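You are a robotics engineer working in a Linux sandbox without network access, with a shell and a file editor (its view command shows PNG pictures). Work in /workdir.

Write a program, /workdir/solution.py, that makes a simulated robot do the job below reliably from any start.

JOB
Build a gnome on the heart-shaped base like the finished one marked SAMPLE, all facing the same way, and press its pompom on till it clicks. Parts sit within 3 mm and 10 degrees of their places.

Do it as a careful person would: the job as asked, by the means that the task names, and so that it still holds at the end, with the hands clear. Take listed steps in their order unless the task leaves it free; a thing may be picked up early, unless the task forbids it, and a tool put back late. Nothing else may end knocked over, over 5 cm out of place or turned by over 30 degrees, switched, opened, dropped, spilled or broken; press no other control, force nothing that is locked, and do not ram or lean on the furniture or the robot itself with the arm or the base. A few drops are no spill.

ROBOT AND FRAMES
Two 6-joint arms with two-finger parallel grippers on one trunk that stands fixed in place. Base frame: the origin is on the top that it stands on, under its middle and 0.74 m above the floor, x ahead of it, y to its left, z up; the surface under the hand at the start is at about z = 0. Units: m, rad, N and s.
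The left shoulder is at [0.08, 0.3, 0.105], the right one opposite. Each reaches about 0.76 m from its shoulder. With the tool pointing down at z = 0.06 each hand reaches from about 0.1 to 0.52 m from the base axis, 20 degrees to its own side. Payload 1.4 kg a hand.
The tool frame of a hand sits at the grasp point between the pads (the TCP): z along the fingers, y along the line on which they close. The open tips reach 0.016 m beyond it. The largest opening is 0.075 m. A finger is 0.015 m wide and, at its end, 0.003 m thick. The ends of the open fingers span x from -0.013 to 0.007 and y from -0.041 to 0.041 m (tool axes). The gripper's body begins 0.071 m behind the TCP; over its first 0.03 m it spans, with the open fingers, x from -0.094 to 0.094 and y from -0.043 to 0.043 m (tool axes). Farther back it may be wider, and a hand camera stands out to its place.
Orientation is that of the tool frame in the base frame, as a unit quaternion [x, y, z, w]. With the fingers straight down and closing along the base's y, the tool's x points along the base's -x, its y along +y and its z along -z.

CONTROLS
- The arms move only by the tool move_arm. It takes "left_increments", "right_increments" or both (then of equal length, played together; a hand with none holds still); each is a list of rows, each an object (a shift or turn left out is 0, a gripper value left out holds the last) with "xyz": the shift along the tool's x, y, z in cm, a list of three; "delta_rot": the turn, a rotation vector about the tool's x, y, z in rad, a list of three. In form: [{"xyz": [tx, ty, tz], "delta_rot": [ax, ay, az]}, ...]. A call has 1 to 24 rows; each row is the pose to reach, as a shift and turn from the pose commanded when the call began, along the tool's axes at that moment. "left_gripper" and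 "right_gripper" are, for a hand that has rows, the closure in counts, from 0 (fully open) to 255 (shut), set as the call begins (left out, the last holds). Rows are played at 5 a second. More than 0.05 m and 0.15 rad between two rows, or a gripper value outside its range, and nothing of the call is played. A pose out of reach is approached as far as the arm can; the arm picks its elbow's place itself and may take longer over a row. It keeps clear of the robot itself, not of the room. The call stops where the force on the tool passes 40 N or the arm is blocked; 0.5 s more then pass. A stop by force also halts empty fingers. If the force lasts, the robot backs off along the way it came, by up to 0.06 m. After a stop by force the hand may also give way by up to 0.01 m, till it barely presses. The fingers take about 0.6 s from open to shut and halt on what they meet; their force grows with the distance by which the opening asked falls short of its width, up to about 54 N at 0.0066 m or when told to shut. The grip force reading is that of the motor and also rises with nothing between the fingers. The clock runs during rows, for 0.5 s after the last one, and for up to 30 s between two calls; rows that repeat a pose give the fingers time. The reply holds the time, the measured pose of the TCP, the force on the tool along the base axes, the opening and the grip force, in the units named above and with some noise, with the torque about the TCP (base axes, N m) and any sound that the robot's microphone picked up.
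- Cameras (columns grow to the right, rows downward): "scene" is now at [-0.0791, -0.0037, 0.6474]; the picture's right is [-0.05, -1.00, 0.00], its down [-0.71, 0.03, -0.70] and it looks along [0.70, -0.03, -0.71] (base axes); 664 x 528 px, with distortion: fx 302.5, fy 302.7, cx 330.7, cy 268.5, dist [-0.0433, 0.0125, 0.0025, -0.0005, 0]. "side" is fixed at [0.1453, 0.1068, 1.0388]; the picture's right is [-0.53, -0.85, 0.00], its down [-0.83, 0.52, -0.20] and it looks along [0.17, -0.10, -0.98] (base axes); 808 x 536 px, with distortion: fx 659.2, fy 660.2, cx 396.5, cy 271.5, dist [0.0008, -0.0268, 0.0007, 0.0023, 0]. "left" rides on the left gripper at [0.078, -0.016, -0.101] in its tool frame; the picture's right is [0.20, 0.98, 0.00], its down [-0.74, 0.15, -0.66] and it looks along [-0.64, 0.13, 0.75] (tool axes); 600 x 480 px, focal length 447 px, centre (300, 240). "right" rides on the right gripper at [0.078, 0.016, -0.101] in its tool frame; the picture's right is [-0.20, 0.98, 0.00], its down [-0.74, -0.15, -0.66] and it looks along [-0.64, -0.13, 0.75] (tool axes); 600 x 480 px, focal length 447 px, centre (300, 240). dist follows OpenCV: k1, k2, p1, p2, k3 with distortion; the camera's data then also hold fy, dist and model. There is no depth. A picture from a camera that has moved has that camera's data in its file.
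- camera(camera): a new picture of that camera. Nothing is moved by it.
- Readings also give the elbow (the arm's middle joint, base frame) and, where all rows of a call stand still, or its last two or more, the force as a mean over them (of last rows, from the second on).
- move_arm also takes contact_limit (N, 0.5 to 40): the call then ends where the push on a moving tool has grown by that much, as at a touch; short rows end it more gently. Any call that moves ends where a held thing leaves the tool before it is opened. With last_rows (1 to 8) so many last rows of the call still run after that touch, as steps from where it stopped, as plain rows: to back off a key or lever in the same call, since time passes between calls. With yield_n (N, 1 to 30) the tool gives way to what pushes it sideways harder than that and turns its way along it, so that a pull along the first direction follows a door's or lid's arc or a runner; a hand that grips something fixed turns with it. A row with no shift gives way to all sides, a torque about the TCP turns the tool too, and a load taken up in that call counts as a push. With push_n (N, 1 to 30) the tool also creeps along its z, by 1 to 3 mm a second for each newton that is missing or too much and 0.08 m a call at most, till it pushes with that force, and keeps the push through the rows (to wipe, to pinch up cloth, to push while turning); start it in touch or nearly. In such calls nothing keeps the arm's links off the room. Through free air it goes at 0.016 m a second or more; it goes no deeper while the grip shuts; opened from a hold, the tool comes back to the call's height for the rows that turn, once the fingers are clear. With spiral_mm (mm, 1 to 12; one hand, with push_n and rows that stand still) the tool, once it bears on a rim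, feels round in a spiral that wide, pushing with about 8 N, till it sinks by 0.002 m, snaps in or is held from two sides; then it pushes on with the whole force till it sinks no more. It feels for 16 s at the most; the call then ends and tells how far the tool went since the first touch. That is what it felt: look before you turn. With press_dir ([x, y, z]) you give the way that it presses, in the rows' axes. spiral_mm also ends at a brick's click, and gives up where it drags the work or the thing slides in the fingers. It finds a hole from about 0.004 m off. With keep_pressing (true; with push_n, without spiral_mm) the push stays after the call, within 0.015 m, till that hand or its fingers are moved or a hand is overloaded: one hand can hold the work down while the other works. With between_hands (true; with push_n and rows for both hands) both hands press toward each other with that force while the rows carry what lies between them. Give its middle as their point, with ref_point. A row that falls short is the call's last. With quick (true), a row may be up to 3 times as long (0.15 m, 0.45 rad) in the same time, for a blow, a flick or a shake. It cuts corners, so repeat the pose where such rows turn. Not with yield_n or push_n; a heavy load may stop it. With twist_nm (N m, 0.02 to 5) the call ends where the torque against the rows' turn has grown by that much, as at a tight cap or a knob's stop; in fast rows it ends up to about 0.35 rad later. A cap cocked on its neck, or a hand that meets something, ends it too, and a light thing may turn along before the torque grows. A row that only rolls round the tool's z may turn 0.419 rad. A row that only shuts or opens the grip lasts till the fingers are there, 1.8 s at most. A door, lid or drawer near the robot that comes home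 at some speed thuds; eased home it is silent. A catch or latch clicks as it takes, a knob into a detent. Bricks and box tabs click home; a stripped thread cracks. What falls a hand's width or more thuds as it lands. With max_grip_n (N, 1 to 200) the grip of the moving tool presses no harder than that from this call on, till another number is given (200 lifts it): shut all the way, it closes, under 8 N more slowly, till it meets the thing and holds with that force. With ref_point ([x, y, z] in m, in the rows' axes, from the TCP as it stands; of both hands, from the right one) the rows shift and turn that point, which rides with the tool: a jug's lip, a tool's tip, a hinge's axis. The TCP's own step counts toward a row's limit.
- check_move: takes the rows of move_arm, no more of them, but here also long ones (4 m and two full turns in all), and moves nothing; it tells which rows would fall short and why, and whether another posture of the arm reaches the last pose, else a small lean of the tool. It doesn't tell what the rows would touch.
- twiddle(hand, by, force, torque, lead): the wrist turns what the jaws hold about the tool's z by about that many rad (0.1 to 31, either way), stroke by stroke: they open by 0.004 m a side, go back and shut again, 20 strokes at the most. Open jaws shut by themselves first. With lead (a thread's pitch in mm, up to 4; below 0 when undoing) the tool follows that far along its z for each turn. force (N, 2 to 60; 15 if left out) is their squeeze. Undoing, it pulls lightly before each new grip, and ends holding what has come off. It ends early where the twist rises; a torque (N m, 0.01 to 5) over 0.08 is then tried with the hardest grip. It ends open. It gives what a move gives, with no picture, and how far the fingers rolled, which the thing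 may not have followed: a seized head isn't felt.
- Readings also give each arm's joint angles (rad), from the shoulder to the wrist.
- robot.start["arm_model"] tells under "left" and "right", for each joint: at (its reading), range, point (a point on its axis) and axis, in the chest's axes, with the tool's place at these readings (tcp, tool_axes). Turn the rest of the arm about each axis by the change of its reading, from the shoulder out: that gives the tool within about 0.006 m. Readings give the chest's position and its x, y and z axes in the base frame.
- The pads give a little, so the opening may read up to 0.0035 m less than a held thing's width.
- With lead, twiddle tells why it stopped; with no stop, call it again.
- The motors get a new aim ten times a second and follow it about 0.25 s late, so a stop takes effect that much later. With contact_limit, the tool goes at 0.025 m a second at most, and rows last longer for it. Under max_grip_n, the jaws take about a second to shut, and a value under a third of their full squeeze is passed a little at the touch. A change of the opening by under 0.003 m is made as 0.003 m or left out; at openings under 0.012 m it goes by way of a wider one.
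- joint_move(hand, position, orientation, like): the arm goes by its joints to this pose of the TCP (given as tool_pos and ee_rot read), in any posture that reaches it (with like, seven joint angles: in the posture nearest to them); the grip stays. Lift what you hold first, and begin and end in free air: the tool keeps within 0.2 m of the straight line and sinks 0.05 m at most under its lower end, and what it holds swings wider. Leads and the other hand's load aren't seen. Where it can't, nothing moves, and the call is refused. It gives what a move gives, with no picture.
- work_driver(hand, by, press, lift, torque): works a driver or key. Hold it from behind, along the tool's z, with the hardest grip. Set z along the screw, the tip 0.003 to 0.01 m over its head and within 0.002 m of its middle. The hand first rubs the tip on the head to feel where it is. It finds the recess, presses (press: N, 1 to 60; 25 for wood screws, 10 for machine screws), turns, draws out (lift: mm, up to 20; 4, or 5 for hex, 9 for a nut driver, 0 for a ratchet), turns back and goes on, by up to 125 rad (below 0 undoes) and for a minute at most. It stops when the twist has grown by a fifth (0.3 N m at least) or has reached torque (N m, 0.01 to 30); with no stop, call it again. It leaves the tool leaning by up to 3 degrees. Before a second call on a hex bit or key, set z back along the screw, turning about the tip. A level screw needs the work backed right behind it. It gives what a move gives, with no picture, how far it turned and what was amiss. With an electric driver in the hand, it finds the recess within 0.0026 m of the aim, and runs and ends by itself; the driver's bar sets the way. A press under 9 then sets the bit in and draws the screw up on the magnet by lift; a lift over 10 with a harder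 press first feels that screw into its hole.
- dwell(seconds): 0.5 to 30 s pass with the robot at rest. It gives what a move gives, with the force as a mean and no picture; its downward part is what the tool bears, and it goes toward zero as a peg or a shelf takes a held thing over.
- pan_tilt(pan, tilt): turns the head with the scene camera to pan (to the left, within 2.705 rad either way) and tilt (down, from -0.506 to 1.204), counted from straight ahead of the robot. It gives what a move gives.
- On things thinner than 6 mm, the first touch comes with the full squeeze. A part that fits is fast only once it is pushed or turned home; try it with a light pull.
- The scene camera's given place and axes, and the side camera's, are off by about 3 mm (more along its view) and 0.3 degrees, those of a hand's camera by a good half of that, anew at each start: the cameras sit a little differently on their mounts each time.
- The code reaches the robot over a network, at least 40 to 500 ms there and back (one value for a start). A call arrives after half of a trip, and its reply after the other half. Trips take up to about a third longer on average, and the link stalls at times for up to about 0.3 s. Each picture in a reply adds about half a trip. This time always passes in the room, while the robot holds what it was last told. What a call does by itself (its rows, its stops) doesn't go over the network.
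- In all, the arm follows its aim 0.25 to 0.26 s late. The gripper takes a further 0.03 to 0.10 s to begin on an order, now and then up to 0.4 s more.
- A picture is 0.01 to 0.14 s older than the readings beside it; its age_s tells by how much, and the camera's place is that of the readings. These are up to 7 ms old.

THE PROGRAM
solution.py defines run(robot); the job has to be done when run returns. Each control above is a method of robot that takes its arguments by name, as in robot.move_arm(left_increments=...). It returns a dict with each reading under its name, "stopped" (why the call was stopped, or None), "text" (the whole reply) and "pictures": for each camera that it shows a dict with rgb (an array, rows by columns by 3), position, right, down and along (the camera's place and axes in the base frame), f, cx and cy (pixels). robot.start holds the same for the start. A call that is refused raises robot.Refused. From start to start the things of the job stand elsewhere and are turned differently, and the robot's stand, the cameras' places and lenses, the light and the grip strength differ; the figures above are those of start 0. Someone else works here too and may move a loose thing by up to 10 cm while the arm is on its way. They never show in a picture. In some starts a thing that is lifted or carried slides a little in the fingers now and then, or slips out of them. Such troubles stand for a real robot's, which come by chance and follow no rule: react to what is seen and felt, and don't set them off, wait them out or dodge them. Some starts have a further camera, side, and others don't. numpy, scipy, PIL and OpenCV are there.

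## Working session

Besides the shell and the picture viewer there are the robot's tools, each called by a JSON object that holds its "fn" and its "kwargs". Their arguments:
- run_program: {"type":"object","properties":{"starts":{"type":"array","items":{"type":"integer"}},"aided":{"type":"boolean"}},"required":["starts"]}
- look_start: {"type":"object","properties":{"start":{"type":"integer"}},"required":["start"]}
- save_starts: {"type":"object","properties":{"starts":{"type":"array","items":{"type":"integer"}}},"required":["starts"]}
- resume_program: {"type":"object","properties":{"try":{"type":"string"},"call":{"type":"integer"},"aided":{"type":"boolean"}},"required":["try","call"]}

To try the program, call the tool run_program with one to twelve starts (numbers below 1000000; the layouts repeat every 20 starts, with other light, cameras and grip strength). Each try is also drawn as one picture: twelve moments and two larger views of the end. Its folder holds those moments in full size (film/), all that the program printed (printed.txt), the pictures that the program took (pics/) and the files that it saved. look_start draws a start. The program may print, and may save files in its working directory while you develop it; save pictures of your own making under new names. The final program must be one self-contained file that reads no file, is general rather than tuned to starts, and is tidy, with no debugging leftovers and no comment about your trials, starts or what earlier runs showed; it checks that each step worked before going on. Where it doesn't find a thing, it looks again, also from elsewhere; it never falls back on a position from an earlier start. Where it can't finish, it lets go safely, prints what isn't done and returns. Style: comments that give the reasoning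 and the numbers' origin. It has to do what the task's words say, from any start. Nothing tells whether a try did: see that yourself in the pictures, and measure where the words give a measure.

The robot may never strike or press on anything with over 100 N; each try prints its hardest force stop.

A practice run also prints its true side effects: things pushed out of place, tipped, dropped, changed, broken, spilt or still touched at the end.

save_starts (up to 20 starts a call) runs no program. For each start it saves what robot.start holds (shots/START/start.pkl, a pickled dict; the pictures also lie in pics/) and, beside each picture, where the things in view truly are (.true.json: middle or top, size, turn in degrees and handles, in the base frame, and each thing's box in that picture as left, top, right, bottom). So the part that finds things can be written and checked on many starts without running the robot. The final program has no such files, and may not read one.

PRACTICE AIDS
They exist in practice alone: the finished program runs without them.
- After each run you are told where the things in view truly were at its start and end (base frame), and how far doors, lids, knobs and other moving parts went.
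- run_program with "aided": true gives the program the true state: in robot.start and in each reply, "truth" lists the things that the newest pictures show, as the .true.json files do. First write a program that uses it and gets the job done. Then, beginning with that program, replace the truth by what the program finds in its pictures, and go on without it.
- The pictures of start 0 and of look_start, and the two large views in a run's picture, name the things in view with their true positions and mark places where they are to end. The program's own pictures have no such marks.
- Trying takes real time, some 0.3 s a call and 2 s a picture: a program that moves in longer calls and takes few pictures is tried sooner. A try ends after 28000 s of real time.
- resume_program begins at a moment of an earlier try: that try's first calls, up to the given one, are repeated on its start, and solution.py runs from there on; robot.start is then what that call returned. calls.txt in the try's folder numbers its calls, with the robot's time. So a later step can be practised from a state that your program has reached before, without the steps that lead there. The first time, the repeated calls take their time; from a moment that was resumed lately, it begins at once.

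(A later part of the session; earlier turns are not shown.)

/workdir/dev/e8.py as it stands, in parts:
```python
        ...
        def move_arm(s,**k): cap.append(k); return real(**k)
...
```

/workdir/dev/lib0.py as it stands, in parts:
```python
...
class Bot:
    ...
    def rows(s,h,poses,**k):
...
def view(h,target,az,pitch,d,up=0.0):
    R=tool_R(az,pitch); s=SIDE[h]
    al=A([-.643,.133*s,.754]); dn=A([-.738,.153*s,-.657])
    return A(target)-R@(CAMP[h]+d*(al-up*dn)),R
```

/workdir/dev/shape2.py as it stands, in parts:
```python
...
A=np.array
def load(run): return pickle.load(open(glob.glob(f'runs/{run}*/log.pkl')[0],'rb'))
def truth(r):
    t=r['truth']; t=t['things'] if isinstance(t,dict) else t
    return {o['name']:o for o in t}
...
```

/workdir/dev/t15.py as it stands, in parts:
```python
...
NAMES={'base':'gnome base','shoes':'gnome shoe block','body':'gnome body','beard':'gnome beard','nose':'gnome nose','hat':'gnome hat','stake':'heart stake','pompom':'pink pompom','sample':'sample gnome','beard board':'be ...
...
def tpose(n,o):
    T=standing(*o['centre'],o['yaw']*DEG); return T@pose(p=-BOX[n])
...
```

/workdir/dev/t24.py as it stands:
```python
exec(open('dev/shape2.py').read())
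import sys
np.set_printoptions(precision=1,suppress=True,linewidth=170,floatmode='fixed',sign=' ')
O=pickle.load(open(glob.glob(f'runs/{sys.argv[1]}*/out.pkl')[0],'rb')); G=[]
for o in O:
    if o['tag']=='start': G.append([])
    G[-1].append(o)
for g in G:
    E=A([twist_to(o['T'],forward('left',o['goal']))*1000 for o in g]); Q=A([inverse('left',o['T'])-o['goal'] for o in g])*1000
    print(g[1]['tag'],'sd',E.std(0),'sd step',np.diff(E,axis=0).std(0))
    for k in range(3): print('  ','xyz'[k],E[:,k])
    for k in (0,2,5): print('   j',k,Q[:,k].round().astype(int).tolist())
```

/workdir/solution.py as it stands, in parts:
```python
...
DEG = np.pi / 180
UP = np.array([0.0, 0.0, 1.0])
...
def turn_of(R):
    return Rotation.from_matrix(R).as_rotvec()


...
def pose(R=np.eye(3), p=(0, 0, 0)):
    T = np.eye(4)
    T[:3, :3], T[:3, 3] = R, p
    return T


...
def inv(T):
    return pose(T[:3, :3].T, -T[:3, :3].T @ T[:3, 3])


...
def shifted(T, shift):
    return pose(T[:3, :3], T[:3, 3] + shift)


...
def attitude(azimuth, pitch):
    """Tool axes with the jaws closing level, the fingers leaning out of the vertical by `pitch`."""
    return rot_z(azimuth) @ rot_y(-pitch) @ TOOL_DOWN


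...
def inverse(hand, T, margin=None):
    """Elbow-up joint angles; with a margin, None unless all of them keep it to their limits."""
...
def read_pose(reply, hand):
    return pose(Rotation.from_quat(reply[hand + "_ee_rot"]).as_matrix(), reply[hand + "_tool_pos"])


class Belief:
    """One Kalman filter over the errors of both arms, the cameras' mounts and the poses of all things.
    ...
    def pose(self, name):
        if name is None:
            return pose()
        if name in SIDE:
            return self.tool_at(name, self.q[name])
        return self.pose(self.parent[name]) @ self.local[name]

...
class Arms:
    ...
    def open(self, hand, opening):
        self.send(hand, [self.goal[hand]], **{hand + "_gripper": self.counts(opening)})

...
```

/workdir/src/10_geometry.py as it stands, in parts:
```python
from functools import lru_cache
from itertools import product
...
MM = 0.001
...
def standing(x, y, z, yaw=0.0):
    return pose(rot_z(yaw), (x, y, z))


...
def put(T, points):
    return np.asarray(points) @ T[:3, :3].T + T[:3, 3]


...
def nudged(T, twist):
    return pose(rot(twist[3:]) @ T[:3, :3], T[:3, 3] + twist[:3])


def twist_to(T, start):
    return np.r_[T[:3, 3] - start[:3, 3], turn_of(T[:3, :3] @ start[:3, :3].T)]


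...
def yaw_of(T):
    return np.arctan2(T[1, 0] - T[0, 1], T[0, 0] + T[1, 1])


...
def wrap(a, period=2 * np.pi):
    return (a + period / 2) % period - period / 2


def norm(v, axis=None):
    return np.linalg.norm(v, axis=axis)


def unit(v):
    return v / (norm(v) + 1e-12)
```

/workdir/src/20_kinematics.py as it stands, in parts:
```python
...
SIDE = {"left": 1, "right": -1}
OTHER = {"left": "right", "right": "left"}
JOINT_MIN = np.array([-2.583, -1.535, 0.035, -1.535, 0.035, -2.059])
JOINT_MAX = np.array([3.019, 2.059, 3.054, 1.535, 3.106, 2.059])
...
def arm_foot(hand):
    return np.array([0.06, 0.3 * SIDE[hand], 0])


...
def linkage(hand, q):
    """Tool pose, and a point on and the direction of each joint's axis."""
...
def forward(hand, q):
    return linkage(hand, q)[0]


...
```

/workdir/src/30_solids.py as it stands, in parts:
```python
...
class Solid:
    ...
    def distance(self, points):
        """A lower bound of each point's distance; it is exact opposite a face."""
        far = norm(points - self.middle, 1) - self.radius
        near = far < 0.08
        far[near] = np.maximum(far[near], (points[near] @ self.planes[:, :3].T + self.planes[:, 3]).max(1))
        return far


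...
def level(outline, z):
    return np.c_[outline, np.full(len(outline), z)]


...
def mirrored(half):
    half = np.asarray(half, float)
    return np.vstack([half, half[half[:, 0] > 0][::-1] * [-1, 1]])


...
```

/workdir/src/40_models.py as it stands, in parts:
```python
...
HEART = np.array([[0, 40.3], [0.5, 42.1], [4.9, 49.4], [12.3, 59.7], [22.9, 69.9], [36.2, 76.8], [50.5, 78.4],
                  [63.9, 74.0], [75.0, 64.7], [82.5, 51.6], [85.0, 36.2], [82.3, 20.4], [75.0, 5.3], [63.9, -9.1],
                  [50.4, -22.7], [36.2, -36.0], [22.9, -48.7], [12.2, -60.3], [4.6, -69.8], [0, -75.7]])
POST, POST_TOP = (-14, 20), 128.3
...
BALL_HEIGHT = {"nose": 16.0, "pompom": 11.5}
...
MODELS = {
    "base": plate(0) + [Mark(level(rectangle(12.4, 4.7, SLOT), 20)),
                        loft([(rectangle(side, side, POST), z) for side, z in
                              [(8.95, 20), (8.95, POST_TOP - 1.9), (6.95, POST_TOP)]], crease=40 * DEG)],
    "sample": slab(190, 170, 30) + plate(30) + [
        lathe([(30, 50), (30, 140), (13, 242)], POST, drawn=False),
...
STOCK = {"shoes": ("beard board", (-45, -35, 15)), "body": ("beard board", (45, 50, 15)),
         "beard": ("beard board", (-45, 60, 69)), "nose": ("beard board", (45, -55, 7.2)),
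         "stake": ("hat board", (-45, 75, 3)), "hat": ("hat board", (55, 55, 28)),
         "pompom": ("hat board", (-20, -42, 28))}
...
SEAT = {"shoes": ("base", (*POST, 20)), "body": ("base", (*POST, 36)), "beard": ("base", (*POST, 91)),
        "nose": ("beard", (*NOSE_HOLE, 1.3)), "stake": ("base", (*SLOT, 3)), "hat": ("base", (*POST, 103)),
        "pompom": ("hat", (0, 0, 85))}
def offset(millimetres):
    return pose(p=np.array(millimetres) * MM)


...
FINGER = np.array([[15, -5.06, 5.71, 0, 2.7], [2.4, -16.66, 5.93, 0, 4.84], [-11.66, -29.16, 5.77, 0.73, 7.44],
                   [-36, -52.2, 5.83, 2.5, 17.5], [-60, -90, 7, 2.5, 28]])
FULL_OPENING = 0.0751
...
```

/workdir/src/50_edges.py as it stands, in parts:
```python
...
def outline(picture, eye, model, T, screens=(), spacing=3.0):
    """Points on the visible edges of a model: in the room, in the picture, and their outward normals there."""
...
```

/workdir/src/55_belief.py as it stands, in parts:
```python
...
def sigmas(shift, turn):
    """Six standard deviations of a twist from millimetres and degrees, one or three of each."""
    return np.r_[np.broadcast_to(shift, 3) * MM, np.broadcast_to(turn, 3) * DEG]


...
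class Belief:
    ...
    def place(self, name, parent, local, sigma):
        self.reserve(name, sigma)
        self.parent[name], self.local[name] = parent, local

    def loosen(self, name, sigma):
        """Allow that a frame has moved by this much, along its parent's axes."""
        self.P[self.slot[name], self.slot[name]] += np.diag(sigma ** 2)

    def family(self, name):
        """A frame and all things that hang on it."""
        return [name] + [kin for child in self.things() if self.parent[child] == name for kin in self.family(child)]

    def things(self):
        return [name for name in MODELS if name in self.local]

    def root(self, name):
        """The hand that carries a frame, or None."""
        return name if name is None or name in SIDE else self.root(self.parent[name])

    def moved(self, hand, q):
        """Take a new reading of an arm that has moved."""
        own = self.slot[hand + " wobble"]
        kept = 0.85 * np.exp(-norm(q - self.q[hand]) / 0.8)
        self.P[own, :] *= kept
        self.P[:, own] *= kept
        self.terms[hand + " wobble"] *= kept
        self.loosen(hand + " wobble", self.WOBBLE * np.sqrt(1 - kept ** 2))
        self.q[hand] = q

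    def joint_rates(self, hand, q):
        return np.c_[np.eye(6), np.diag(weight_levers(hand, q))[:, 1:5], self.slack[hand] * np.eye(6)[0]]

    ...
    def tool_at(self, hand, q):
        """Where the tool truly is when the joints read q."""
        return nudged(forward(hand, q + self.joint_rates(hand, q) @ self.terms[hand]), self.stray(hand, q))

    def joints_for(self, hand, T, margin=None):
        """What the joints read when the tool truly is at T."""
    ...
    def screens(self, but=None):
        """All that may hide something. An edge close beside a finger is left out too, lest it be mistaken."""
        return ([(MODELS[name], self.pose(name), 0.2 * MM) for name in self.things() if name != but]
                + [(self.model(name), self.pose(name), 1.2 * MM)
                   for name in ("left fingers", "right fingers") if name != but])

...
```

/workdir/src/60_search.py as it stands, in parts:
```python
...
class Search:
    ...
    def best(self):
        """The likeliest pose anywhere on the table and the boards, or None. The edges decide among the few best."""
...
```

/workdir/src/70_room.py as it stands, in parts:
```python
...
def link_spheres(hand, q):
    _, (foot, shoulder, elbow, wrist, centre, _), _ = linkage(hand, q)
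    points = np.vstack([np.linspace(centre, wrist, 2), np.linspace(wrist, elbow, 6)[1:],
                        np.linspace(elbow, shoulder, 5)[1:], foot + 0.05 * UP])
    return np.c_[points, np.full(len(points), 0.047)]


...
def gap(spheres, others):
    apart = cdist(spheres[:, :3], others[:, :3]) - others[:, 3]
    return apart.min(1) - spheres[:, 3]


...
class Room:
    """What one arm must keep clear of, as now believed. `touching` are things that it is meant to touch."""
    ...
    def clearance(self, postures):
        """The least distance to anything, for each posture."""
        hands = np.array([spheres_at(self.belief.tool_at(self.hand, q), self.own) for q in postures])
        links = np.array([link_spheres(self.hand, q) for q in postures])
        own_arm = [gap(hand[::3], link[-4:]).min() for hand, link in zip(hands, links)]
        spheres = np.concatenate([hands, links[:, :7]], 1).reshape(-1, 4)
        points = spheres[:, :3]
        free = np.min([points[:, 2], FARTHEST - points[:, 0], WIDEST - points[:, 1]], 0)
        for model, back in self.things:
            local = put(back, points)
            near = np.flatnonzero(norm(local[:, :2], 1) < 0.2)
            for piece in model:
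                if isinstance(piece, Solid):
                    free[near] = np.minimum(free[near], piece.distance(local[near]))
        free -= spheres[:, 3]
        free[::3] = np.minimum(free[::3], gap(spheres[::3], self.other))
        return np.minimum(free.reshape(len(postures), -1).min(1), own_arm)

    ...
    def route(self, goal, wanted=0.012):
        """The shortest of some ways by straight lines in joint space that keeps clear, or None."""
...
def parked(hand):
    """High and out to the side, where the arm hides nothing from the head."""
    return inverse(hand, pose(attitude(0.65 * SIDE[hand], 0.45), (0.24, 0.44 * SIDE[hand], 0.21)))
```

```bash
cd /workdir; python dev/t24.py 010
```

```text
s1 sd [ 0.6  0.4  0.4  2.8  1.6  1.2] sd step [ 0.3  0.3  0.5  1.5  1.7  1.5]
   x [-0.0 -0.1  0.3  0.3  0.3  0.8  0.9  1.3  1.6  1.9  1.8  1.3  1.6  1.3  1.2]
   y [ 0.7  1.0  0.9  1.1  0.4  0.2  0.0  0.1  0.1 -0.1  0.3  0.1 -0.1 -0.2  0.1]
   z [-4.6 -3.9 -4.5 -3.8 -3.4 -3.1 -3.5 -4.0 -4.3 -3.4 -3.7 -3.3 -3.8 -4.3 -3.6]
   j 0 [2, 2, 0, -1, 1, -1, -2, -3, -4, -3, -4, -3, -4, -2, -2]
   j 2 [16, 15, 15, 13, 12, 13, 11, 10, 10, 7, 11, 9, 15, 14, 13]
   j 5 [-3, -4, -4, -5, -5, -6, -2, -2, -5, -4, -4, -3, -4, -1, -2]
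s3 sd [ 0.6  0.5  0.9  2.8  2.4  2.0] sd step [ 0.5  0.5  1.3  4.2  3.3  2.1]
   x [ 1.2  1.9  1.9  1.4  2.7  2.0  2.0  1.3  1.3  1.2  0.8  0.9  0.8  1.0  0.5]
   y [ 0.1  0.0 -0.5 -0.6 -1.0 -0.7  0.2  0.2  0.2 -0.6 -1.1 -0.9 -1.1 -0.2 -0.1]
   z [-3.8 -3.6 -4.1 -3.0 -6.2 -4.1 -4.7 -4.1 -4.0 -3.7 -5.4 -4.1 -2.7 -3.1 -3.5]
   j 0 [-2, -4, -3, -3, -4, -3, -6, -4, -4, -2, 2, -1, 1, -1, 1]
   j 2 [14, 15, 11, 14, 8, 7, 12, 10, 16, 16, 11, 7, 5, 9, 12]
   j 5 [-2, -4, -1, -3, -5, -3, -8, -6, -7, -7, -1, -5, -3, -5, -2]
s8 sd [ 0.5  0.4  0.8  2.7  2.9  1.3] sd step [ 0.6  0.5  1.1  5.1  4.5  1.8]
   x [ 0.4  1.3  0.9  0.7  1.2  1.9  1.7  0.9  1.1  0.4  1.6  2.0  1.5]
   y [-0.7 -0.6 -1.5 -0.9 -0.3 -0.1 -0.7 -0.5 -0.4 -0.9 -0.7 -0.5  0.2]
   z [-2.9 -3.1 -4.1 -3.2 -5.5 -3.4 -4.3 -3.5 -3.1 -3.4 -3.0 -3.2 -1.9]
   j 0 [4, -1, 2, 1, 0, -3, -4, 2, -3, 3, -2, -6, -4]
   j 2 [11, 11, 6, 13, 13, 12, 8, 9, 7, 7, 8, -1, -2]
   j 5 [-3, -4, -1, -3, -1, -6, -7, -6, -4, -1, -4, -4, -7]
s3h sd [ 0.7  0.5  1.3  3.1  2.3  1.9] sd step [ 0.5  0.6  1.7  3.5  2.7  1.7]
   x [ 3.0  2.0  1.1  1.5  1.3  1.5  0.9  1.2  1.1  0.9  1.2  0.6 -0.4]
   y [ 0.6  0.2  0.1  0.1 -0.9 -0.4 -1.0 -0.2  0.3 -0.4 -0.1  0.8  0.6]
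   z [-4.5 -5.5 -3.3 -3.2 -6.9 -5.0 -4.0 -2.3 -2.8 -3.7 -2.2 -3.9 -2.8]
   j 0 [-7, -4, -3, -4, 0, -2, 0, -1, -3, -1, -2, -3, 1]
   j 2 [15, 17, 13, 13, 14, 9, 11, 6, 11, 10, 6, 17, 18]
   j 5 [-12, -5, -5, -6, -2, -4, -3, -6, -5, -1, -1, -2, 2]
v1 sd [ 0.5  0.3  0.6  1.6  1.0  0.9] sd step [ 0.2  0.4  0.7  1.4  1.3  1.2]
   x [ 0.3  0.4  0.2 -0.2 -0.3 -0.2 -0.6 -0.4 -0.8 -0.6 -0.8 -0.7 -0.8 -1.1 -1.4]
   y [ 0.3 -0.8 -1.2 -0.7 -0.7 -0.4 -0.3 -0.8 -0.1 -0.3 -0.3 -0.4 -0.6 -0.6 -0.3]
   z [-1.3  0.0 -1.3 -1.8 -1.2 -2.0 -1.9 -1.7 -1.2 -1.2 -0.5 -0.3 -0.7 -0.1 -0.7]
   j 0 [-2, 0, 1, 1, 1, 1, 1, 2, 2, 1, 1, 1, 1, 2, 2]
   j 2 [7, 4, 7, 11, 9, 10, 11, 8, 8, 8, 5, 7, 8, 6, 10]
   j 5 [-5, -4, -3, -3, -3, -3, -4, -2, -2, -4, -4, -3, -2, -1, -1]
v1c sd [ 0.5  0.2  0.4  1.1  0.8  1.1] sd step [ 0.5  0.3  0.6  1.4  1.0  1.2]
   x [-1.6 -0.3 -1.2 -0.7 -0.6  0.2 -0.1 -0.2 -0.2  0.2  0.2  0.2  0.2 -0.1 -0.4]
   y [ 0.1  0.9  0.3  0.4  0.7  0.5  0.6  0.8  0.9  0.7  0.5  0.6  0.6  0.8  1.0]
   z [-0.5  0.1  0.0 -0.4  0.1  0.0 -0.3 -1.4 -0.4  0.0 -0.2 -0.8  0.1 -0.4 -0.1]
   j 0 [3, -1, 3, 1, 0, -1, -1, -1, -1, -2, -2, -2, -2, -2, -1]
   j 2 [10, 9, 6, 11, 9, 9, 9, 12, 8, 8, 8, 11, 7, 10, 10]
   j 5 [-1, -2, 0, -2, -1, -2, -2, -1, -2, -2, -2, -2, -2, -2, -2]
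v3c sd [ 0.4  0.5  0.7  0.9  0.7  1.1] sd step [ 0.5  0.4  0.6  1.0  0.7  1.5]
   x [-1.2 -0.7 -0.7 -1.3 -1.3 -1.5 -1.7 -1.6 -2.1 -0.8 -1.3 -0.9 -1.4 -1.1 -0.5]
   y [-0.6  0.3  0.6  0.9  1.0  0.9  1.2  0.8  1.0  0.4  0.1  0.1 -0.4  0.3  0.3]
   z [-1.0 -0.4 -1.0 -0.8 -0.2 -0.4 -1.2 -0.8  0.2 -0.3  0.1  0.2 -0.3  0.5  1.4]
   j 0 [5, 2, 1, 2, 2, 3, 2, 3, 4, 3, 4, 3, 5, 3, 1]
   j 2 [12, 13, 16, 17, 15, 15, 20, 17, 14, 14, 14, 9, 11, 9, 4]
   j 5 [5, 2, 2, 2, 4, 3, 3, 3, 4, 6, 5, 3, 5, 3, 4]
v3 sd [ 0.5  0.4  1.0  1.1  0.5  1.4] sd step [ 0.3  0.5  0.7  1.3  0.6  2.0]
   x [-2.7 -2.6 -2.1 -2.3 -2.2 -2.2 -2.5 -2.7 -3.4 -3.6 -3.4 -3.2 -3.1]
   y [-0.1 -0.5 -0.9 -0.5 -0.8 -1.3 -1.6 -1.3 -0.6 -0.4 -1.3 -1.1 -0.5]
   z [-0.7 -1.0 -1.0 -0.9 -0.2  0.0  0.0 -0.1  0.6  0.7  1.6  2.3  0.4]
   j 0 [7, 8, 8, 7, 8, 9, 9, 10, 9, 10, 11, 10, 9]
   j 2 [15, 12, 9, 14, 9, 7, 9, 8, 9, 9, 4, 1, 9]
   j 5 [3, 4, 4, 3, 4, 4, 3, 6, 3, 6, 4, 3, 5]
```

```bash
cd /workdir
cat > dev/e10.py <<'E'
import pickle
def run(robot):
    B=Belief(robot.start); h='left'; base=read_pose(robot.start,h); out=[]
    for r in (.16,.18,.20,.22,.25):
      for pitch in (10,20,30,40,50):
        for az in (-30,-15,0,15,30):
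            R=attitude(az*DEG,pitch*DEG); T=pose(R,np.array([.06+r,.3,.028])-R@[0,0,.009]); rows=[]
            for U in (shifted(T,.05*UP),T):
                row=inv(base)@U; rows.append({"xyz": (100 * row[:3, 3]).tolist(), "delta_rot": turn_of(row[:3, :3]).tolist()})
            t=robot.check_move(left_increments=rows)['text']
            q=inverse(h,T); out.append((r,pitch,az,q,t))
    pickle.dump(out,open('out.pkl','wb'))
E
cat src/*.py dev/e10.py > solution.py
```

```text
(no output)
```

{"fn": "run_program", "kwargs": {"starts": [23], "aided": true}}

```text
start 23: the program ran to its end; ended at 25 s after 125 calls; force stops 0; side effects: none; picture: runs/011_start23/film.png
truly, at the start (base frame, m): gnome base middle [0.315, -0.006, 0.064], turned -99.0 degrees; gnome shoe block middle [0.249, 0.313, 0.023], turned -92.0 degrees; gnome body middle [0.343, 0.22, 0.043], turned -92.0 degrees; gnome beard middle [0.347, 0.31, 0.052], turned -92.0 degrees; gnome nose middle [0.292, -0.146, 0.013], turned -110.0 degrees; gnome hat middle [0.342, -0.336, 0.075], turned -71.0 degrees; heart stake middle [0.328, -0.235, 0.054], turned -71.0 degrees; pink pompom middle [0.223, -0.297, 0.04], turned -71.0 degrees; beard board middle [0.295, 0.267, 0.041], turned -92.0 degrees; sample gnome middle [0.526, -0.265, 0.121], turned -74.0 degrees; hat board middle [0.273, -0.301, 0.014], turned -71.0 degrees
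truly, at the end (base frame, m): gnome base middle [0.315, -0.006, 0.064], turned -99.0 degrees; gnome shoe block middle [0.249, 0.313, 0.023], turned -92.0 degrees; gnome body middle [0.343, 0.22, 0.043], turned -92.0 degrees; gnome beard middle [0.347, 0.31, 0.052], turned -92.0 degrees; gnome nose middle [0.292, -0.146, 0.013], turned -110.0 degrees; gnome hat middle [0.342, -0.336, 0.075], turned -71.0 degrees; heart stake middle [0.328, -0.235, 0.054], turned -71.0 degrees; pink pompom middle [0.223, -0.297, 0.04], turned -71.0 degrees; beard board middle [0.295, 0.267, 0.041], turned -92.0 degrees; sample gnome middle [0.526, -0.265, 0.121], turned -74.0 degrees; hat board middle [0.273, -0.301, 0.014], turned -71.0 degrees
```

```bash
cd /workdir; python - <<'E'
exec(open('dev/shape2.py').read())
O=pickle.load(open(glob.glob(f'runs/011*/out.pkl')[0],'rb'))
import re,collections
print(collections.Counter(re.sub(r'[-\d.]+','#',o[4])[:260] for o in O).most_common(8))
E
```

```text
[('every row is in reach', 77), ("left hand would fall short: row #, # (row #: the arm would meet the robot's body; short by # m and # rad; no clear posture reaches the last pose from here; it does with the tool turned by [#, #, #] rad about the base axes)", 24), ("left hand would fall short: row # (row #: the arm would meet the robot's body; short by # m and # rad; no clear posture reaches the last pose from here; it does with the tool turned by [#, #, #] rad about the base axes)", 16), ("left hand would fall short: row # (row #: the arm would meet the robot's body; short by # m and # rad; another posture of the arm reaches the last pose)", 4), ("left hand would fall short: row #, # (row #: the arm would meet the robot's body; short by # m and # rad; no clear posture reaches the last pose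 from here)", 3), ("left hand would fall short: row #, # (row #: the arm would meet the robot's body; short by # m and # rad; another posture of the arm reaches the last pose)", 1)]
```

```bash
cd /workdir; python - <<'E'
exec(open('dev/shape2.py').read())
O=pickle.load(open(glob.glob(f'runs/011*/out.pkl')[0],'rb'))
import re
h='left'
for i in range(0,len(O),5):
    s=''
    for r,p,az,q,t in O[i:i+5]:
        T=forward(h,q); cam=put(T,A([80,-16,-106])*MM); d=norm((cam-arm_foot(h))[:2])
        _,pts,_=linkage(h,q)
        lim=np.min(np.r_[q-JOINT_MIN,JOINT_MAX-q])
        s+=' | %s d%3.0f z%3.0f w%3.0f l%.2f'%('ok ' if 'every' in t else ('BB ' if re.search(r'row 1, 2',t) else 'B  '),d*1000,cam[2]*1000,norm((pts[4]-arm_foot(h))[:2])*1000,lim)
    print(r,p,s)
E
```

```text
0.16 10  | B   d 75 z127 w171 l0.57 | B   d 61 z127 w172 l0.57 | B   d 63 z127 w173 l0.57 | ok  d 80 z127 w172 l0.57 | ok  d104 z127 w171 l0.57
0.16 20  | B   d 68 z109 w144 l0.47 | BB  d 47 z109 w142 l0.46 | BB  d 48 z109 w141 l0.46 | B   d 70 z109 w142 l0.46 | ok  d 99 z109 w144 l0.47
0.16 30  | BB  d 65 z 88 w120 l0.38 | BB  d 38 z 88 w113 l0.35 | BB  d 37 z 88 w110 l0.34 | B   d 64 z 88 w113 l0.35 | ok  d 97 z 88 w120 l0.38
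0.16 40  | BB  d 64 z 65 w100 l0.30 | BB  d 32 z 65 w 86 l0.25 | BB  d 30 z 65 w 81 l0.23 | BB  d 61 z 65 w 86 l0.25 | B   d 96 z 65 w100 l0.30
0.16 50  | BB  d 64 z 41 w 86 l0.23 | BB  d 30 z 41 w 64 l0.16 | BB  d 26 z 41 w 54 l0.10 | BB  d 59 z 41 w 64 l0.16 | B   d 96 z 41 w 86 l0.23
0.18 10  | ok  d 93 z127 w191 l0.63 | B   d 81 z127 w192 l0.63 | ok  d 83 z127 w193 l0.63 | ok  d 98 z127 w192 l0.63 | ok  d120 z127 w191 l0.63
0.18 20  | ok  d 85 z109 w164 l0.52 | B   d 67 z109 w162 l0.50 | B   d 67 z109 w161 l0.50 | ok  d 86 z109 w162 l0.50 | ok  d114 z109 w164 l0.52
0.18 30  | B   d 80 z 88 w139 l0.41 | BB  d 56 z 88 w133 l0.38 | BB  d 56 z 88 w130 l0.37 | B   d 78 z 88 w133 l0.38 | ok  d110 z 88 w139 l0.41
0.18 40  | BB  d 77 z 65 w118 l0.31 | BB  d 49 z 65 w106 l0.26 | BB  d 48 z 65 w101 l0.24 | B   d 74 z 65 w106 l0.26 | ok  d108 z 65 w118 l0.31
0.18 50  | BB  d 76 z 41 w103 l0.22 | BB  d 46 z 41 w 82 l0.15 | BB  d 44 z 41 w 74 l0.13 | BB  d 71 z 41 w 82 l0.15 | ok  d107 z 41 w103 l0.22
0.2 10  | ok  d112 z127 w211 l0.69 | ok  d101 z127 w212 l0.69 | ok  d103 z127 w213 l0.69 | ok  d116 z127 w212 l0.69 | ok  d138 z127 w211 l0.69
0.2 20  | ok  d102 z109 w184 l0.57 | B   d 86 z109 w182 l0.56 | B   d 87 z109 w181 l0.55 | ok  d104 z109 w182 l0.56 | ok  d130 z109 w184 l0.57
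0.2 30  | ok  d 96 z 88 w159 l0.45 | B   d 75 z 88 w153 l0.42 | BB  d 75 z 88 w150 l0.41 | ok  d 95 z 88 w153 l0.42 | ok  d125 z 88 w159 l0.45
0.2 40  | ok  d 92 z 65 w137 l0.34 | BB  d 68 z 65 w125 l0.29 | BB  d 67 z 65 w121 l0.27 | ok  d 89 z 65 w125 l0.29 | ok  d122 z 65 w137 l0.34
0.2 50  | ok  d 91 z 41 w120 l0.24 | BB  d 64 z 41 w101 l0.16 | BB  d 63 z 41 w 94 l0.13 | ok  d 86 z 41 w101 l0.16 | ok  d121 z 41 w120 l0.24
0.22 10  | ok  d131 z127 w231 l0.70 | ok  d121 z127 w232 l0.72 | ok  d122 z127 w233 l0.72 | ok  d135 z127 w232 l0.72 | ok  d156 z127 w231 l0.70
0.22 20  | ok  d121 z109 w204 l0.63 | ok  d106 z109 w202 l0.61 | ok  d107 z109 w201 l0.61 | ok  d122 z109 w202 l0.61 | ok  d147 z109 w204 l0.63
0.22 30  | ok  d114 z 88 w179 l0.50 | ok  d 95 z 88 w173 l0.47 | ok  d 95 z 88 w170 l0.45 | ok  d113 z 88 w173 l0.47 | ok  d141 z 88 w179 l0.50
0.22 40  | ok  d109 z 65 w157 l0.38 | B   d 87 z 65 w145 l0.32 | B   d 86 z 65 w141 l0.30 | ok  d106 z 65 w145 l0.32 | ok  d138 z 65 w157 l0.38
0.22 50  | ok  d107 z 41 w139 l0.26 | B   d 84 z 41 w121 l0.18 | BB  d 82 z 41 w114 l0.15 | ok  d103 z 41 w121 l0.18 | ok  d136 z 41 w139 l0.26
0.25 10  | ok  d160 z127 w261 l0.71 | ok  d151 z127 w262 l0.73 | ok  d152 z127 w263 l0.73 | ok  d164 z127 w262 l0.73 | ok  d184 z127 w261 l0.71
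0.25 20  | ok  d149 z109 w234 l0.72 | ok  d136 z109 w232 l0.70 | ok  d136 z109 w231 l0.70 | ok  d150 z109 w232 l0.70 | ok  d174 z109 w234 l0.72
0.25 30  | ok  d141 z 88 w209 l0.58 | ok  d125 z 88 w203 l0.55 | ok  d124 z 88 w200 l0.53 | ok  d140 z 88 w203 l0.55 | ok  d167 z 88 w209 l0.58
0.25 40  | ok  d136 z 65 w186 l0.45 | ok  d117 z 65 w175 l0.39 | ok  d116 z 65 w171 l0.37 | ok  d133 z 65 w175 l0.39 | ok  d163 z 65 w186 l0.45
0.25 50  | ok  d133 z 41 w167 l0.31 | ok  d113 z 41 w150 l0.23 | ok  d112 z 41 w144 l0.20 | ok  d130 z 41 w150 l0.23 | ok  d161 z 41 w167 l0.31
```

```bash
cd /workdir; python - <<'E'
exec(open('dev/shape2.py').read())
def fing(op):
    P=[]
    for z in np.arange(15.6,-25,-1):
        low, high, inner, outer = (np.interp(-z, -FINGER[:, 0], FINGER[:, k]) for k in range(1, 5))
        P+=[(x,s*(op/2+y),z) for s in(1,-1) for y in (inner,outer) for x in np.linspace(low,high,8)]
    return A(P)*MM
for pitch in (20,30,40,50):
    s=''
    for az in (0,10,20,30,40):
        R=attitude(np.pi/2+az*DEG,pitch*DEG)
        for h in np.arange(10,25,.5):
            T=pose(R,A([0,0,h*MM])-R@[0,0,.009]); P=put(T,np.vstack([fing(39.5),fing(48),fing(56)]))
            if min(x.distance(P.copy()).min() for x in MODELS['shoes'][2:])>.0012 and P[:,2].min()>.003: break
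        s+=f' az{az}: h{h} low{P[:,2].min()*1000:.1f}'
    print(pitch,s)
E
```

```text
20  az0: h11.5 low3.3 az10: h12.0 low3.8 az20: h18.5 low10.3 az30: h21.0 low12.8 az40: h22.5 low14.3
30  az0: h12.0 low3.4 az10: h12.0 low3.4 az20: h18.0 low9.4 az30: h20.5 low11.9 az40: h22.5 low13.9
40  az0: h12.0 low3.3 az10: h12.5 low3.8 az20: h16.0 low7.3 az30: h19.5 low10.8 az40: h22.0 low13.3
50  az0: h12.0 low3.4 az10: h12.5 low3.9 az20: h15.5 low6.9 az30: h18.5 low9.9 az40: h21.5 low12.9
```

```bash
cd /workdir; python - <<'E'
import re
s=open('src/70_room.py').read()
s=s.replace('''    points = np.vstack([np.linspace(centre, wrist, 2), np.linspace(wrist, elbow, 6)[1:],
                        np.linspace(elbow, shoulder, 5)[1:], foot + 0.05 * UP])
    return np.c_[points, np.full(len(points), 0.047)]''','''    points = np.vstack([np.linspace(centre, wrist, 2), np.linspace(wrist, elbow, 6)[1:],
                        np.linspace(elbow, shoulder, 5)[1:], foot + np.outer((0.03, 0.07, 0.11), UP)])
    # check_move keeps the hand 65 mm from the axis of the arm's foot.
    return np.c_[points, [0.047] * 11 + [0.065] * 3]''')
s=s.replace("own_arm = [gap(hand[::3], link[-4:]).min() for hand, link in zip(hands, links)]","own_arm = [gap(hand[hand[:, 3] > 0.01], link[-6:]).min() for hand, link in zip(hands, links)]")
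open('src/70_room.py','w').write(s)
s=open('src/55_belief.py').read()
s=s.replace('''    def things(self):''','''    def supposing(self, poses={}, postures={}):
        """A belief for planning, with things put elsewhere in the room or arms in other postures."""
        other = copy(self)
        other.local, other.q = {**self.local, **poses}, {**self.q, **postures}
        other.parent = {**self.parent, **dict.fromkeys(poses)}
        return other

    def things(self):''')
open('src/55_belief.py','w').write(s)
s=open('src/10_geometry.py').read()
s=s.replace("from functools import","from collections import namedtuple\nfrom copy import copy\nfrom functools import")
open('src/10_geometry.py','w').write(s)
E
cat > src/75_arms.py <<'E'
# ---------------------------------------------------------------- moving

class Trouble(Exception):
    """A step did not work. The things are looked over again before the next try."""


# How far each joint stays behind its command through friction, in radians.
FRICTION = np.array([6, 12, 10, 9, 8, 7]) * 1e-3


class Arms:
    """Moves the arms through joint postures, and tells the belief what they read.

    Rows count from the pose last commanded, which is not told; it is kept here as `goal`, the
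    posture meant, plus `lead`, by which the command runs ahead of it to overcome the friction.
    """

    def __init__(self, robot, belief):
        self.robot, self.belief, self.reply = robot, belief, robot.start
        self.goal = dict(belief.q)
        self.lead = {hand: np.zeros(6) for hand in SIDE}

    def send(self, hand, postures, **options):
        """Play one call of rows."""
        base = forward(hand, self.goal[hand] + self.lead[hand])
        rows = []
        for q in postures:
            self.lead[hand] = (self.lead[hand] + 3 * (q - self.goal[hand])).clip(-FRICTION, FRICTION)
            self.goal[hand] = q
            row = inv(base) @ forward(hand, q + self.lead[hand])
            rows.append({"xyz": (100 * row[:3, 3]).tolist(), "delta_rot": turn_of(row[:3, :3]).tolist()})
        self.reply = self.robot.move_arm(**{hand + "_increments": rows}, **options)
        self.belief.opening[hand] = self.reply[hand + "_gripper_width"]
        q = inverse(hand, read_pose(self.reply, hand))
        self.belief.moved(hand, np.array(postures) + q - postures[-1])
        if self.reply["stopped"]:
            self.goal[hand], self.lead[hand] = q, np.zeros(6)
            raise Trouble(f"the {hand} arm was stopped: {self.reply['stopped']}")

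    def play(self, hand, postures, **options):
        """Play rows, and one more for the arm to come to rest."""
        postures = [*postures, postures[-1]]
        for first in range(0, len(postures), 24):
            self.send(hand, postures[first:first + 24], **options)

    def trim(self, hand):
        """Take what the arm missed its goal by as an error of the command, which the next move makes good."""
        self.goal[hand] = self.belief.q[hand]

    def eased(self, hand, start, end, pace=0.04):
        """Rows along a straight line in joint space, starting and ending slowly."""
        poses = [forward(hand, q) for q in np.linspace(start, end, 9)]
        steps = 8 * np.array([twist_to(b, a) for a, b in zip(poses, poses[1:])])
        count = 1 + int(np.pi / 2 * max(norm(steps[:, :3], 1).max() / pace, norm(steps[:, 3:], 1).max() / (2.6 * pace)))
        return [start + (end - start) * (1 - np.cos(np.pi * (k + 1) / count)) / 2 for k in range(count)]

    def travel(self, hand, goal, opening=None):
        """Go to a posture by a way that is clear of everything; False if there is none."""
        way = Room(self.belief, hand, opening).route(goal)
        if way is None:
            return False
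        self.trim(hand)
        rows = []
        for q in way:
            rows += self.eased(hand, rows[-1] if rows else self.goal[hand], q)
        self.play(hand, rows, **({} if opening is None else {hand + "_gripper": self.counts(opening)}))
        return True

    def follow(self, hand, poses):
        """Take the tool through true poses."""
        postures = [self.belief.joints_for(hand, T) for T in poses]
        self.play(hand, [q.clip(JOINT_MIN + 0.015, JOINT_MAX - 0.015) for q in postures])

    def shift(self, hand, twist, pace=0.01):
        """Move the tool's goal in a straight line, whatever holds the tool back."""
        start = self.belief.tool_at(hand, self.goal[hand])
        count = 1 + int(max(norm(twist[:3]), 0.1 * norm(twist[3:])) / pace)
        self.follow(hand, [nudged(start, twist * (k + 1) / count) for k in range(count)])

    def rise(self, hand, height, pace=0.01):
        self.shift(hand, np.r_[height * UP, 0, 0, 0], pace)

    def glide(self, hand, T, pace=0.01):
        """Take the free tool in a straight line from where it has got to."""
        self.trim(hand)
        self.shift(hand, twist_to(T, self.belief.pose(hand)), pace)

    @staticmethod
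    def counts(opening):
        return int(np.clip(round(255 * (1 - opening / FULL_OPENING)), 0, 255))

    def open(self, hand, opening):
        self.send(hand, [self.goal[hand]], **{hand + "_gripper": self.counts(opening)})

    def shut(self, hand, force):
        self.send(hand, [self.goal[hand]] * 2, max_grip_n=force, **{hand + "_gripper": 255})
        return self.belief.opening[hand]


E
python - <<'E'
s=open('/workdir/src/55_belief.py').read()
old=s[s.index("    def moved(self, hand, q):"):s.index("    def joint_rates")]
new='''    def moved(self, hand, postures):
        """Take an arm's way to a new reading."""
        way = np.diff(np.vstack([self.q[hand], postures]), axis=0)
        # The first link trails its motor by the gear's backlash, which some 4 mrad take up.
        for step in way[:, 0]:
            self.slack[hand] = np.clip(self.slack[hand] - step / 0.002, -1, 1)
        own, length = self.slot[hand + " wobble"], norm(way, 1).sum()
        kept = np.exp(-length / 0.8) * (1 - min(0.15, length / 0.04))
        self.P[own, :] *= kept
        self.P[:, own] *= kept
        self.terms[hand + " wobble"] *= kept
        self.loosen(hand + " wobble", self.WOBBLE * np.sqrt(1 - kept ** 2))
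        self.q[hand] = postures[-1]

'''
open('/workdir/src/55_belief.py','w').write(s.replace(old,new))
E
cat > src/80_plans.py <<'E'
# ---------------------------------------------------------------- grips
# A grip is a pose of the tool in the part's frame. The jaws close level on the part's axis, the
# fingers lean by a pitch and come from an azimuth (0 is from the part's front), in degrees.

def grips(heights, azimuths, pitches, pad=(0, 0, 9), axis=(0, 0)):
    """All such grips, each with its cost: the first azimuth and pitch are the best."""
    found = []
    for (height, azimuth), pitch in product(np.broadcast(heights, azimuths), pitches):
        R = attitude((90 + azimuth) * DEG, pitch * DEG)
        cost = abs(pitch - pitches[0]) / 30 + (abs(azimuth) / 25 if len(azimuths) < 12 else 0)
        found.append((cost, pose(R, (np.array([*axis, height]) - R @ pad) * MM)))
    return found


ALL_ROUND = range(0, 360, 15)
BALL_PAD = (0.5, 0, 11.5)

# Width between the jaws; height above its seat at which it meets its post, pin or hole; how far
# off it may then be along its own x and y (all in metres); the grips.
Handling = namedtuple("Handling", "width entry play grips")
HANDLING = {
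    # Coming in aslant, a finger has to pass over a toe, so those grips are higher.
    "shoes": Handling(40.2 * MM, (POST_TOP - 20) * MM, 1.3 * MM,
                      grips((13, 13, 13, 16.5, 16.5, 19.5, 19.5), (0, 10, -10, 20, -20, 30, -30), (50, 43, 36, 28, 20))),
    "body": Handling(55 * MM, (POST_TOP - 36) * MM, 1.3 * MM, grips(20, ALL_ROUND, (42, 50, 35))),
    "beard": Handling(45.1 * MM, (POST_TOP - 91) * MM, 1.3 * MM, grips(11.4, (0, 8, -8, 15, -15), (36, 43, 28, 50))),
    "nose": Handling(19 * MM, 7.05 * MM, 0.75 * MM, grips(16, ALL_ROUND, (30, 38, 22, 46), BALL_PAD)),
    "stake": Handling(54.2 * MM, 17 * MM, 0.6 * MM, grips(89, (0,), (20, 12, 28, 36, 44))),
    "hat": Handling(44.5 * MM, (POST_TOP - 103) * MM, 1.3 * MM, grips(13, ALL_ROUND, (46, 53, 40))),
    "pompom": Handling(24.9 * MM, 8.9 * MM, 0.75 * MM, grips(11.5, ALL_ROUND, (42, 50, 34, 58), BALL_PAD)),
    "base": Handling(9 * MM, 0, 0, grips(118, (0, 90, 180, 270) * 3, (36, 28, 44, 52), axis=POST)[:16]),
}
Plan = namedtuple("Plan", "cost hand grip opening turn")

# A part is carried, and an empty hand comes in, this far above where it would touch.
HEADROOM = 0.02
LIFT = 0.04


def opening_for(name):
    return min(FULL_OPENING, HANDLING[name].width + 0.03)


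def seat_of(belief, name, turn=0.0):
    parent, spot = SEAT[name]
    return belief.pose(parent) @ offset(spot) @ standing(0, 0, 0, turn)


def column(belief, hand, T, heights):
    """Postures for a pose of the tool raised by each of the heights, or None if one is out of reach."""
    postures = [belief.joints_for(hand, shifted(T, height * UP), 0.05) for height in heights]
    return None if any(q is None for q in postures) else postures


def strain(postures, clearance):
    """Cost of postures that come near a limit of the joints or near anything else."""
    postures = np.array(postures)
    spare = np.minimum(postures - JOINT_MIN, JOINT_MAX - postures).min()
    return max(0, 1 - spare / 0.25) + 0.6 * abs(postures[:, 4] - np.pi / 2).max() + max(0, 1 - clearance / 0.008)


def lowest_release(room, T, entry):
    """How far above its seat the hand has to let a part go, for the post not to meet the gripper; or None."""
    for height in np.arange(0, min(0.036, entry / 3), 0.004):
        postures = column(room.belief, room.hand, T, [height])
        if postures and room.clearance(postures)[0] > (0.004 if height else 0.0008):
            return height
    return None


def ways_to_set(room, name, grip):
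    """(cost, turn) for each way in which a part held by this grip can be set in its place."""
    entry = HANDLING[name].entry
    for turn in np.array(ALL_ROUND if name in BALL_HEIGHT else [0]) * DEG:
        T = seat_of(room.belief, name, turn) @ grip
        # The hand comes from the gnome's front half, so that it doesn't hide the nose's hole behind the post.
        if name == "nose" and T[:3, 2] @ seat_of(room.belief, name)[:3, 1] < 0.2:
            continue
        postures = column(room.belief, room.hand, T, (entry / 2, entry + HEADROOM))
        drop = lowest_release(room, T, entry) if postures else None
        if drop is not None:
            yield drop / 0.025 + strain(postures, room.clearance(postures).min()), turn


def plan_for(belief, name):
    """The best hand and grip that take a part from where it is and set it in its place, or None."""
    plans, opening = [], opening_for(name)
    for hand in SIDE:
        alone = belief.supposing(postures={OTHER[hand]: parked(OTHER[hand])})
        taking = Room(alone, hand, opening)
        setting = Room(alone, hand, HANDLING[name].width + 0.002, touching=[name])
        for cost, grip in HANDLING[name].grips:
            postures = column(belief, hand, belief.pose(name) @ grip, (0, HEADROOM, LIFT))
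            clearance = taking.clearance(postures).min() if postures else 0
            if clearance > 0.0012:
                plans += [Plan(cost + strain(postures, clearance) + more, hand, grip, opening, turn)
                          for more, turn in ways_to_set(setting, name, grip)]
    return min(plans, key=lambda plan: plan.cost, default=None)


# ---------------------------------------------------------------- turning the base

def middle_of(T):
    return T[:3, 3] + T[:3, 1] * HEART[:, 1].max() * MM / 2 + T[:3, 1] * HEART[:, 1].min() * MM / 2


def sweep_of(start, shift, turn, count):
    """Poses of the base while it is shifted and turned evenly."""
    return [nudged(start, np.r_[shift, 0, 0, 0, turn] * share) for share in np.linspace(0, 1, count)]


def plate_clearance(belief, poses):
    rim = np.vstack([put(T, level(mirrored(HEART), z) * MM) for T in poses for z in (10, 20)])
    return min(piece.distance(put(inv(belief.pose(name)), rim)).min() for name in belief.things()
               if name not in belief.family("base") and belief.root(name) is None
               for piece in MODELS[name] if isinstance(piece, Solid))


def plan_turn(belief, shift, turn):
    """The best hand and grip on the post for shifting and turning the base, or None."""
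    plans, opening = [], opening_for("base")
    poses = sweep_of(belief.pose("base"), shift, turn, 5)
    for hand in SIDE:
        alone = belief.supposing(postures={OTHER[hand]: parked(OTHER[hand])})
        for cost, grip in HANDLING["base"].grips:
            columns = [column(belief, hand, T @ grip, (0, 0.03)) for T in poses]
            if all(columns):
                clearance = min(Room(alone.supposing({"base": poses[k]}), hand, opening).clearance(columns[k]).min()
                                for k in (0, 2, 4))
                if clearance > 0.003:
                    plans.append(Plan(cost + strain(sum(columns, []), clearance), hand, grip, opening, turn))
    return min(plans, key=lambda plan: plan.cost, default=None)


# ---------------------------------------------------------------- viewpoints

def view_merit(belief, lens, hand, q, names, focus, beside):
    """How much of the named things a posture shows; best seen crosswise to a camera at `beside`."""
    belief = belief.supposing(postures={hand: q})
    eye = belief.pose(hand + " camera")
    merit = sum(np.log(3 + len(outline(lens, eye, MODELS[name], belief.pose(name), belief.screens(name), 4)[0]))
                for name in names)
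    ray = unit(focus - eye[:3, 3])
    if beside is not None:
        merit += 2 * np.log(0.1 + norm(np.cross(unit(ray * [1, 1, 0]), unit((focus - beside) * [1, 1, 0]))))
    # Looking down by 30 degrees shows both the heights of things and their tops.
    return merit - ((np.arcsin(-ray[2]) - 30 * DEG) / (30 * DEG)) ** 2


def viewpoints(belief, lens, hand, names, focus, beside=None, others=(), distances=(0.21, 0.26)):
    """(merit, posture) for a hand's camera to watch things from, best first. `others`: the other arm's postures."""
    rooms = [Room(belief, hand, FULL_OPENING, other_q=q) for q in (belief.q[OTHER[hand]], *others)]
    mount, found = belief.local[hand + " camera"], []
    plane = np.arctan2(*(focus - arm_foot(hand))[1::-1])
    for azimuth, pitch, distance, dip in product(range(-75, 76, 15), (12, 24, 36, 48), distances, (0.1, 0.3)):
        R = attitude(plane + azimuth * DEG, pitch * DEG) @ mount[:3, :3]
        # The fingers hide the picture's lower part, so the focus goes above its middle.
        q = belief.joints_for(hand, pose(R, focus - distance * R @ unit([0, -dip, 1])) @ inv(mount), 0.08)
        if q is not None and all(room.clearance([q])[0] > 0.025 for room in rooms):
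            found.append((view_merit(belief, lens, hand, q, names, focus, beside), q))
    return sorted(found, key=lambda view: -view[0])


E
cat > dev/t25.py <<'E'
NOMAIN2=1
exec(open('dev/t18.py').read())
def world(s):
    st=pickle.load(open(f'shots/{s}/start.pkl','rb')); tr={}
    for f in glob.glob(f'shots/{s}/pics/*.true.json'): tr.update({o['name']:o for o in json.load(open(f))['things']})
    if s<10:
        for e in load(f'007_start{s+20}'): tr={**truth(e),**tr}
    B=Belief(st)
    for h in SIDE: B.q[h]=parked(h)
    for n in ('base','sample','beard board','hat board'):
        if n=='beard board' and NAMES[n] not in tr: return None
        o=tr[NAMES[n]]; T=tpose(n,o); T[2,3]=0; B.place(n,None,T,sigmas(1,1))
    for n,(b,p) in STOCK.items(): B.place(n,b,offset(p),sigmas(1,1))
    if NAMES['nose'] in tr:
        c=tr[NAMES['nose']]['centre']
        if c[2]<.016: B.place('nose',None,standing(c[0],c[1],0),sigmas(1,1))
    return B,st
def describe(B,n,p):
    if p is None: return f'{n}: NONE'
    R=p.grip[:3,:3]; return '%s:%s c%.1f a%.0f p%.0f'%(n,p.hand[0],p.cost,wrap(np.arctan2(R[1,2],R[0,2])-np.pi/2)/DEG,np.arccos(-R[2,2])/DEG)
if 'NOMAIN3' not in globals():
  for s in range(20):
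    W=world(s)
    if W is None: print(s,'?'); continue
    B,st=W; t=time.time(); out=[]; T=B.pose('base'); final=standing(*T[:3,3],yaw_of(B.pose('sample')))
    d=T[:3,3]-arm_foot('left'); friendly=standing(*T[:3,3],np.arctan2(d[1],d[0])-np.pi/2+.3)
    for n in SEAT:
        B.local['base']=friendly if n in ('shoes','body','beard','nose') else final
        p=plan_for(B,n); out.append(describe(B,n,p))
        if n in ('shoes','beard'): out[-1]+='/%.1f'%(getattr(plan_for(B.supposing({'base':final}),n),'cost',9))
        B.place(n,SEAT[n][0],offset(SEAT[n][1]),sigmas(1,1))
    print(s,'%.0fs'%(time.time()-t),*out)
E
python dev/t25.py
```

```text
0 7s shoes:l c0.9 a0 p50/1.1 body:r c0.1 a60 p42 beard:l c0.1 a0 p36/0.3 nose:l c0.3 a-120 p30 stake:r c0.2 a0 p20 hat:r c1.0 a45 p46 pompom:r c0.4 a-15 p42
1 6s shoes:l c1.7 a20 p50/1.5 body:r c0.3 a90 p42 beard:l c0.2 a0 p36/1.0 nose:l c1.1 a-30 p30 stake:r c0.1 a0 p20 hat:r c1.0 a30 p46 pompom:r c0.8 a-45 p42
2 5s shoes:l c1.4 a-20 p50/1.8 body:l c0.2 a0 p42 beard:l c0.2 a0 p36/0.6 nose:l c0.3 a-120 p30 stake:r c0.1 a0 p20 hat:r c1.0 a30 p46 pompom:l c0.8 a-60 p50
3 5s shoes:l c2.1 a-30 p50/2.3 body:r c0.1 a75 p42 beard:l c0.1 a0 p36/0.4 nose:l c0.3 a-150 p30 stake:r c0.1 a0 p20 hat:r c1.0 a30 p46 pompom:l c0.5 a-90 p42
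4 7s shoes:l c0.9 a0 p50/1.3 body:r c0.1 a60 p42 beard:l c0.2 a0 p36/1.2 nose:l c0.3 a-165 p30 stake:r c0.0 a0 p20 hat:r c0.9 a-15 p46 pompom:r c0.6 a0 p42
5 8s shoes:l c0.9 a0 p50/1.7 body:r c0.2 a75 p42 beard:l c0.1 a0 p36/1.1 nose:l c0.3 a-135 p30 stake:r c0.1 a0 p20 hat:r c0.9 a15 p46 pompom:r c0.5 a-15 p42
6 7s shoes:l c0.9 a0 p50/1.1 body:l c0.2 a0 p42 beard:l c0.2 a0 p36/0.4 nose:l c1.1 a0 p30 stake:r c0.3 a0 p20 hat:r c0.9 a15 p46 pompom:r c0.5 a30 p42
7 6s shoes:l c1.7 a20 p50/1.6 body:r c0.2 a75 p42 beard:l c0.2 a0 p36/0.4 nose:l c0.3 a-165 p30 stake:r c0.3 a0 p20 hat:r c1.3 a15 p46 pompom:r c0.7 a-90 p42
8 6s shoes:l c1.4 a-20 p50/1.5 body:l c0.2 a0 p42 beard:l c0.2 a0 p36/0.3 nose:l c0.3 a-120 p30 stake:r c0.2 a0 p20 hat:r c1.1 a60 p46 pompom:l c0.5 a-75 p42
9 7s shoes:l c1.4 a-20 p50/1.5 body:l c0.2 a0 p42 beard:l c0.2 a0 p36/0.3 nose:l c0.3 a-165 p30 stake:r c0.2 a0 p20 hat:r c1.0 a60 p46 pompom:l c0.5 a-75 p42
10 5s shoes:l c1.4 a-20 p50/1.7 body:r c0.2 a90 p42 beard:l c0.2 a0 p36/0.7 nose:l c1.2 a0 p30 stake:r c0.2 a0 p20 hat:r c1.0 a45 p46 pompom:r c0.7 a-45 p42
11 7s shoes:l c0.9 a0 p50/1.1 body:r c0.2 a75 p42 beard:l c0.1 a0 p36/0.3 nose:l c1.1 a-15 p30 stake:r c0.2 a0 p20 hat:r c1.0 a60 p46 pompom:r c0.5 a-15 p42
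12 8s shoes:l c0.9 a0 p50/1.1 body:r c0.1 a60 p42 beard:l c0.1 a0 p36/0.3 nose:l c0.3 a-150 p30 stake:r c0.2 a0 p20 hat:r c0.9 a0 p46 pompom:r c0.5 a15 p42
13 8s shoes:l c0.9 a0 p50/1.2 body:l c0.2 a0 p42 beard:l c0.2 a0 p36/0.4 nose:l c0.4 a-105 p30 stake:r c0.1 a0 p20 hat:r c1.0 a-15 p46 pompom:l c0.5 a-75 p42
14 8s shoes:l c1.0 a0 p50/1.0 body:l c0.2 a0 p42 beard:l c0.2 a0 p36/0.2 nose:l c0.3 a-150 p30 stake:r c0.5 a0 p20 hat:r c1.1 a60 p46 pompom:l c0.4 a-90 p42
15 6s shoes:l c1.8 a20 p50/2.3 body:r c0.2 a90 p42 beard:l c0.1 a0 p36/0.3 nose:l c1.1 a-15 p30 stake:r c0.2 a0 p20 hat:r c1.1 a60 p46 pompom:l c0.8 a-60 p50
16 7s shoes:l c0.9 a0 p50/1.6 body:r c0.1 a60 p42 beard:l c0.4 a0 p43/1.3 nose:l c0.3 a-135 p30 stake:r c0.1 a0 p20 hat:r c0.9 a15 p46 pompom:r c0.5 a-15 p42
17 7s shoes:l c1.7 a20 p50/1.5 body:r c0.2 a75 p42 beard:l c0.2 a0 p36/1.0 nose:l c0.3 a-165 p30 stake:r c0.1 a0 p20 hat:r c0.9 a-15 p46 pompom:r c0.7 a-30 p42
18 6s shoes:l c0.9 a0 p50/1.7 body:r c0.1 a60 p42 beard:l c0.1 a0 p36/1.3 nose:l c0.3 a-120 p30 stake:r c0.0 a0 p20 hat:r c0.7 a0 p46 pompom:l c0.5 a-75 p42
19 7s shoes:l c1.4 a-20 p50/1.7 body:l c0.2 a0 p42 beard:l c0.2 a0 p36/0.4 nose:l c0.3 a-135 p30 stake:r c0.2 a0 p20 hat:r c0.9 a15 p46 pompom:r c0.7 a0 p42
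```

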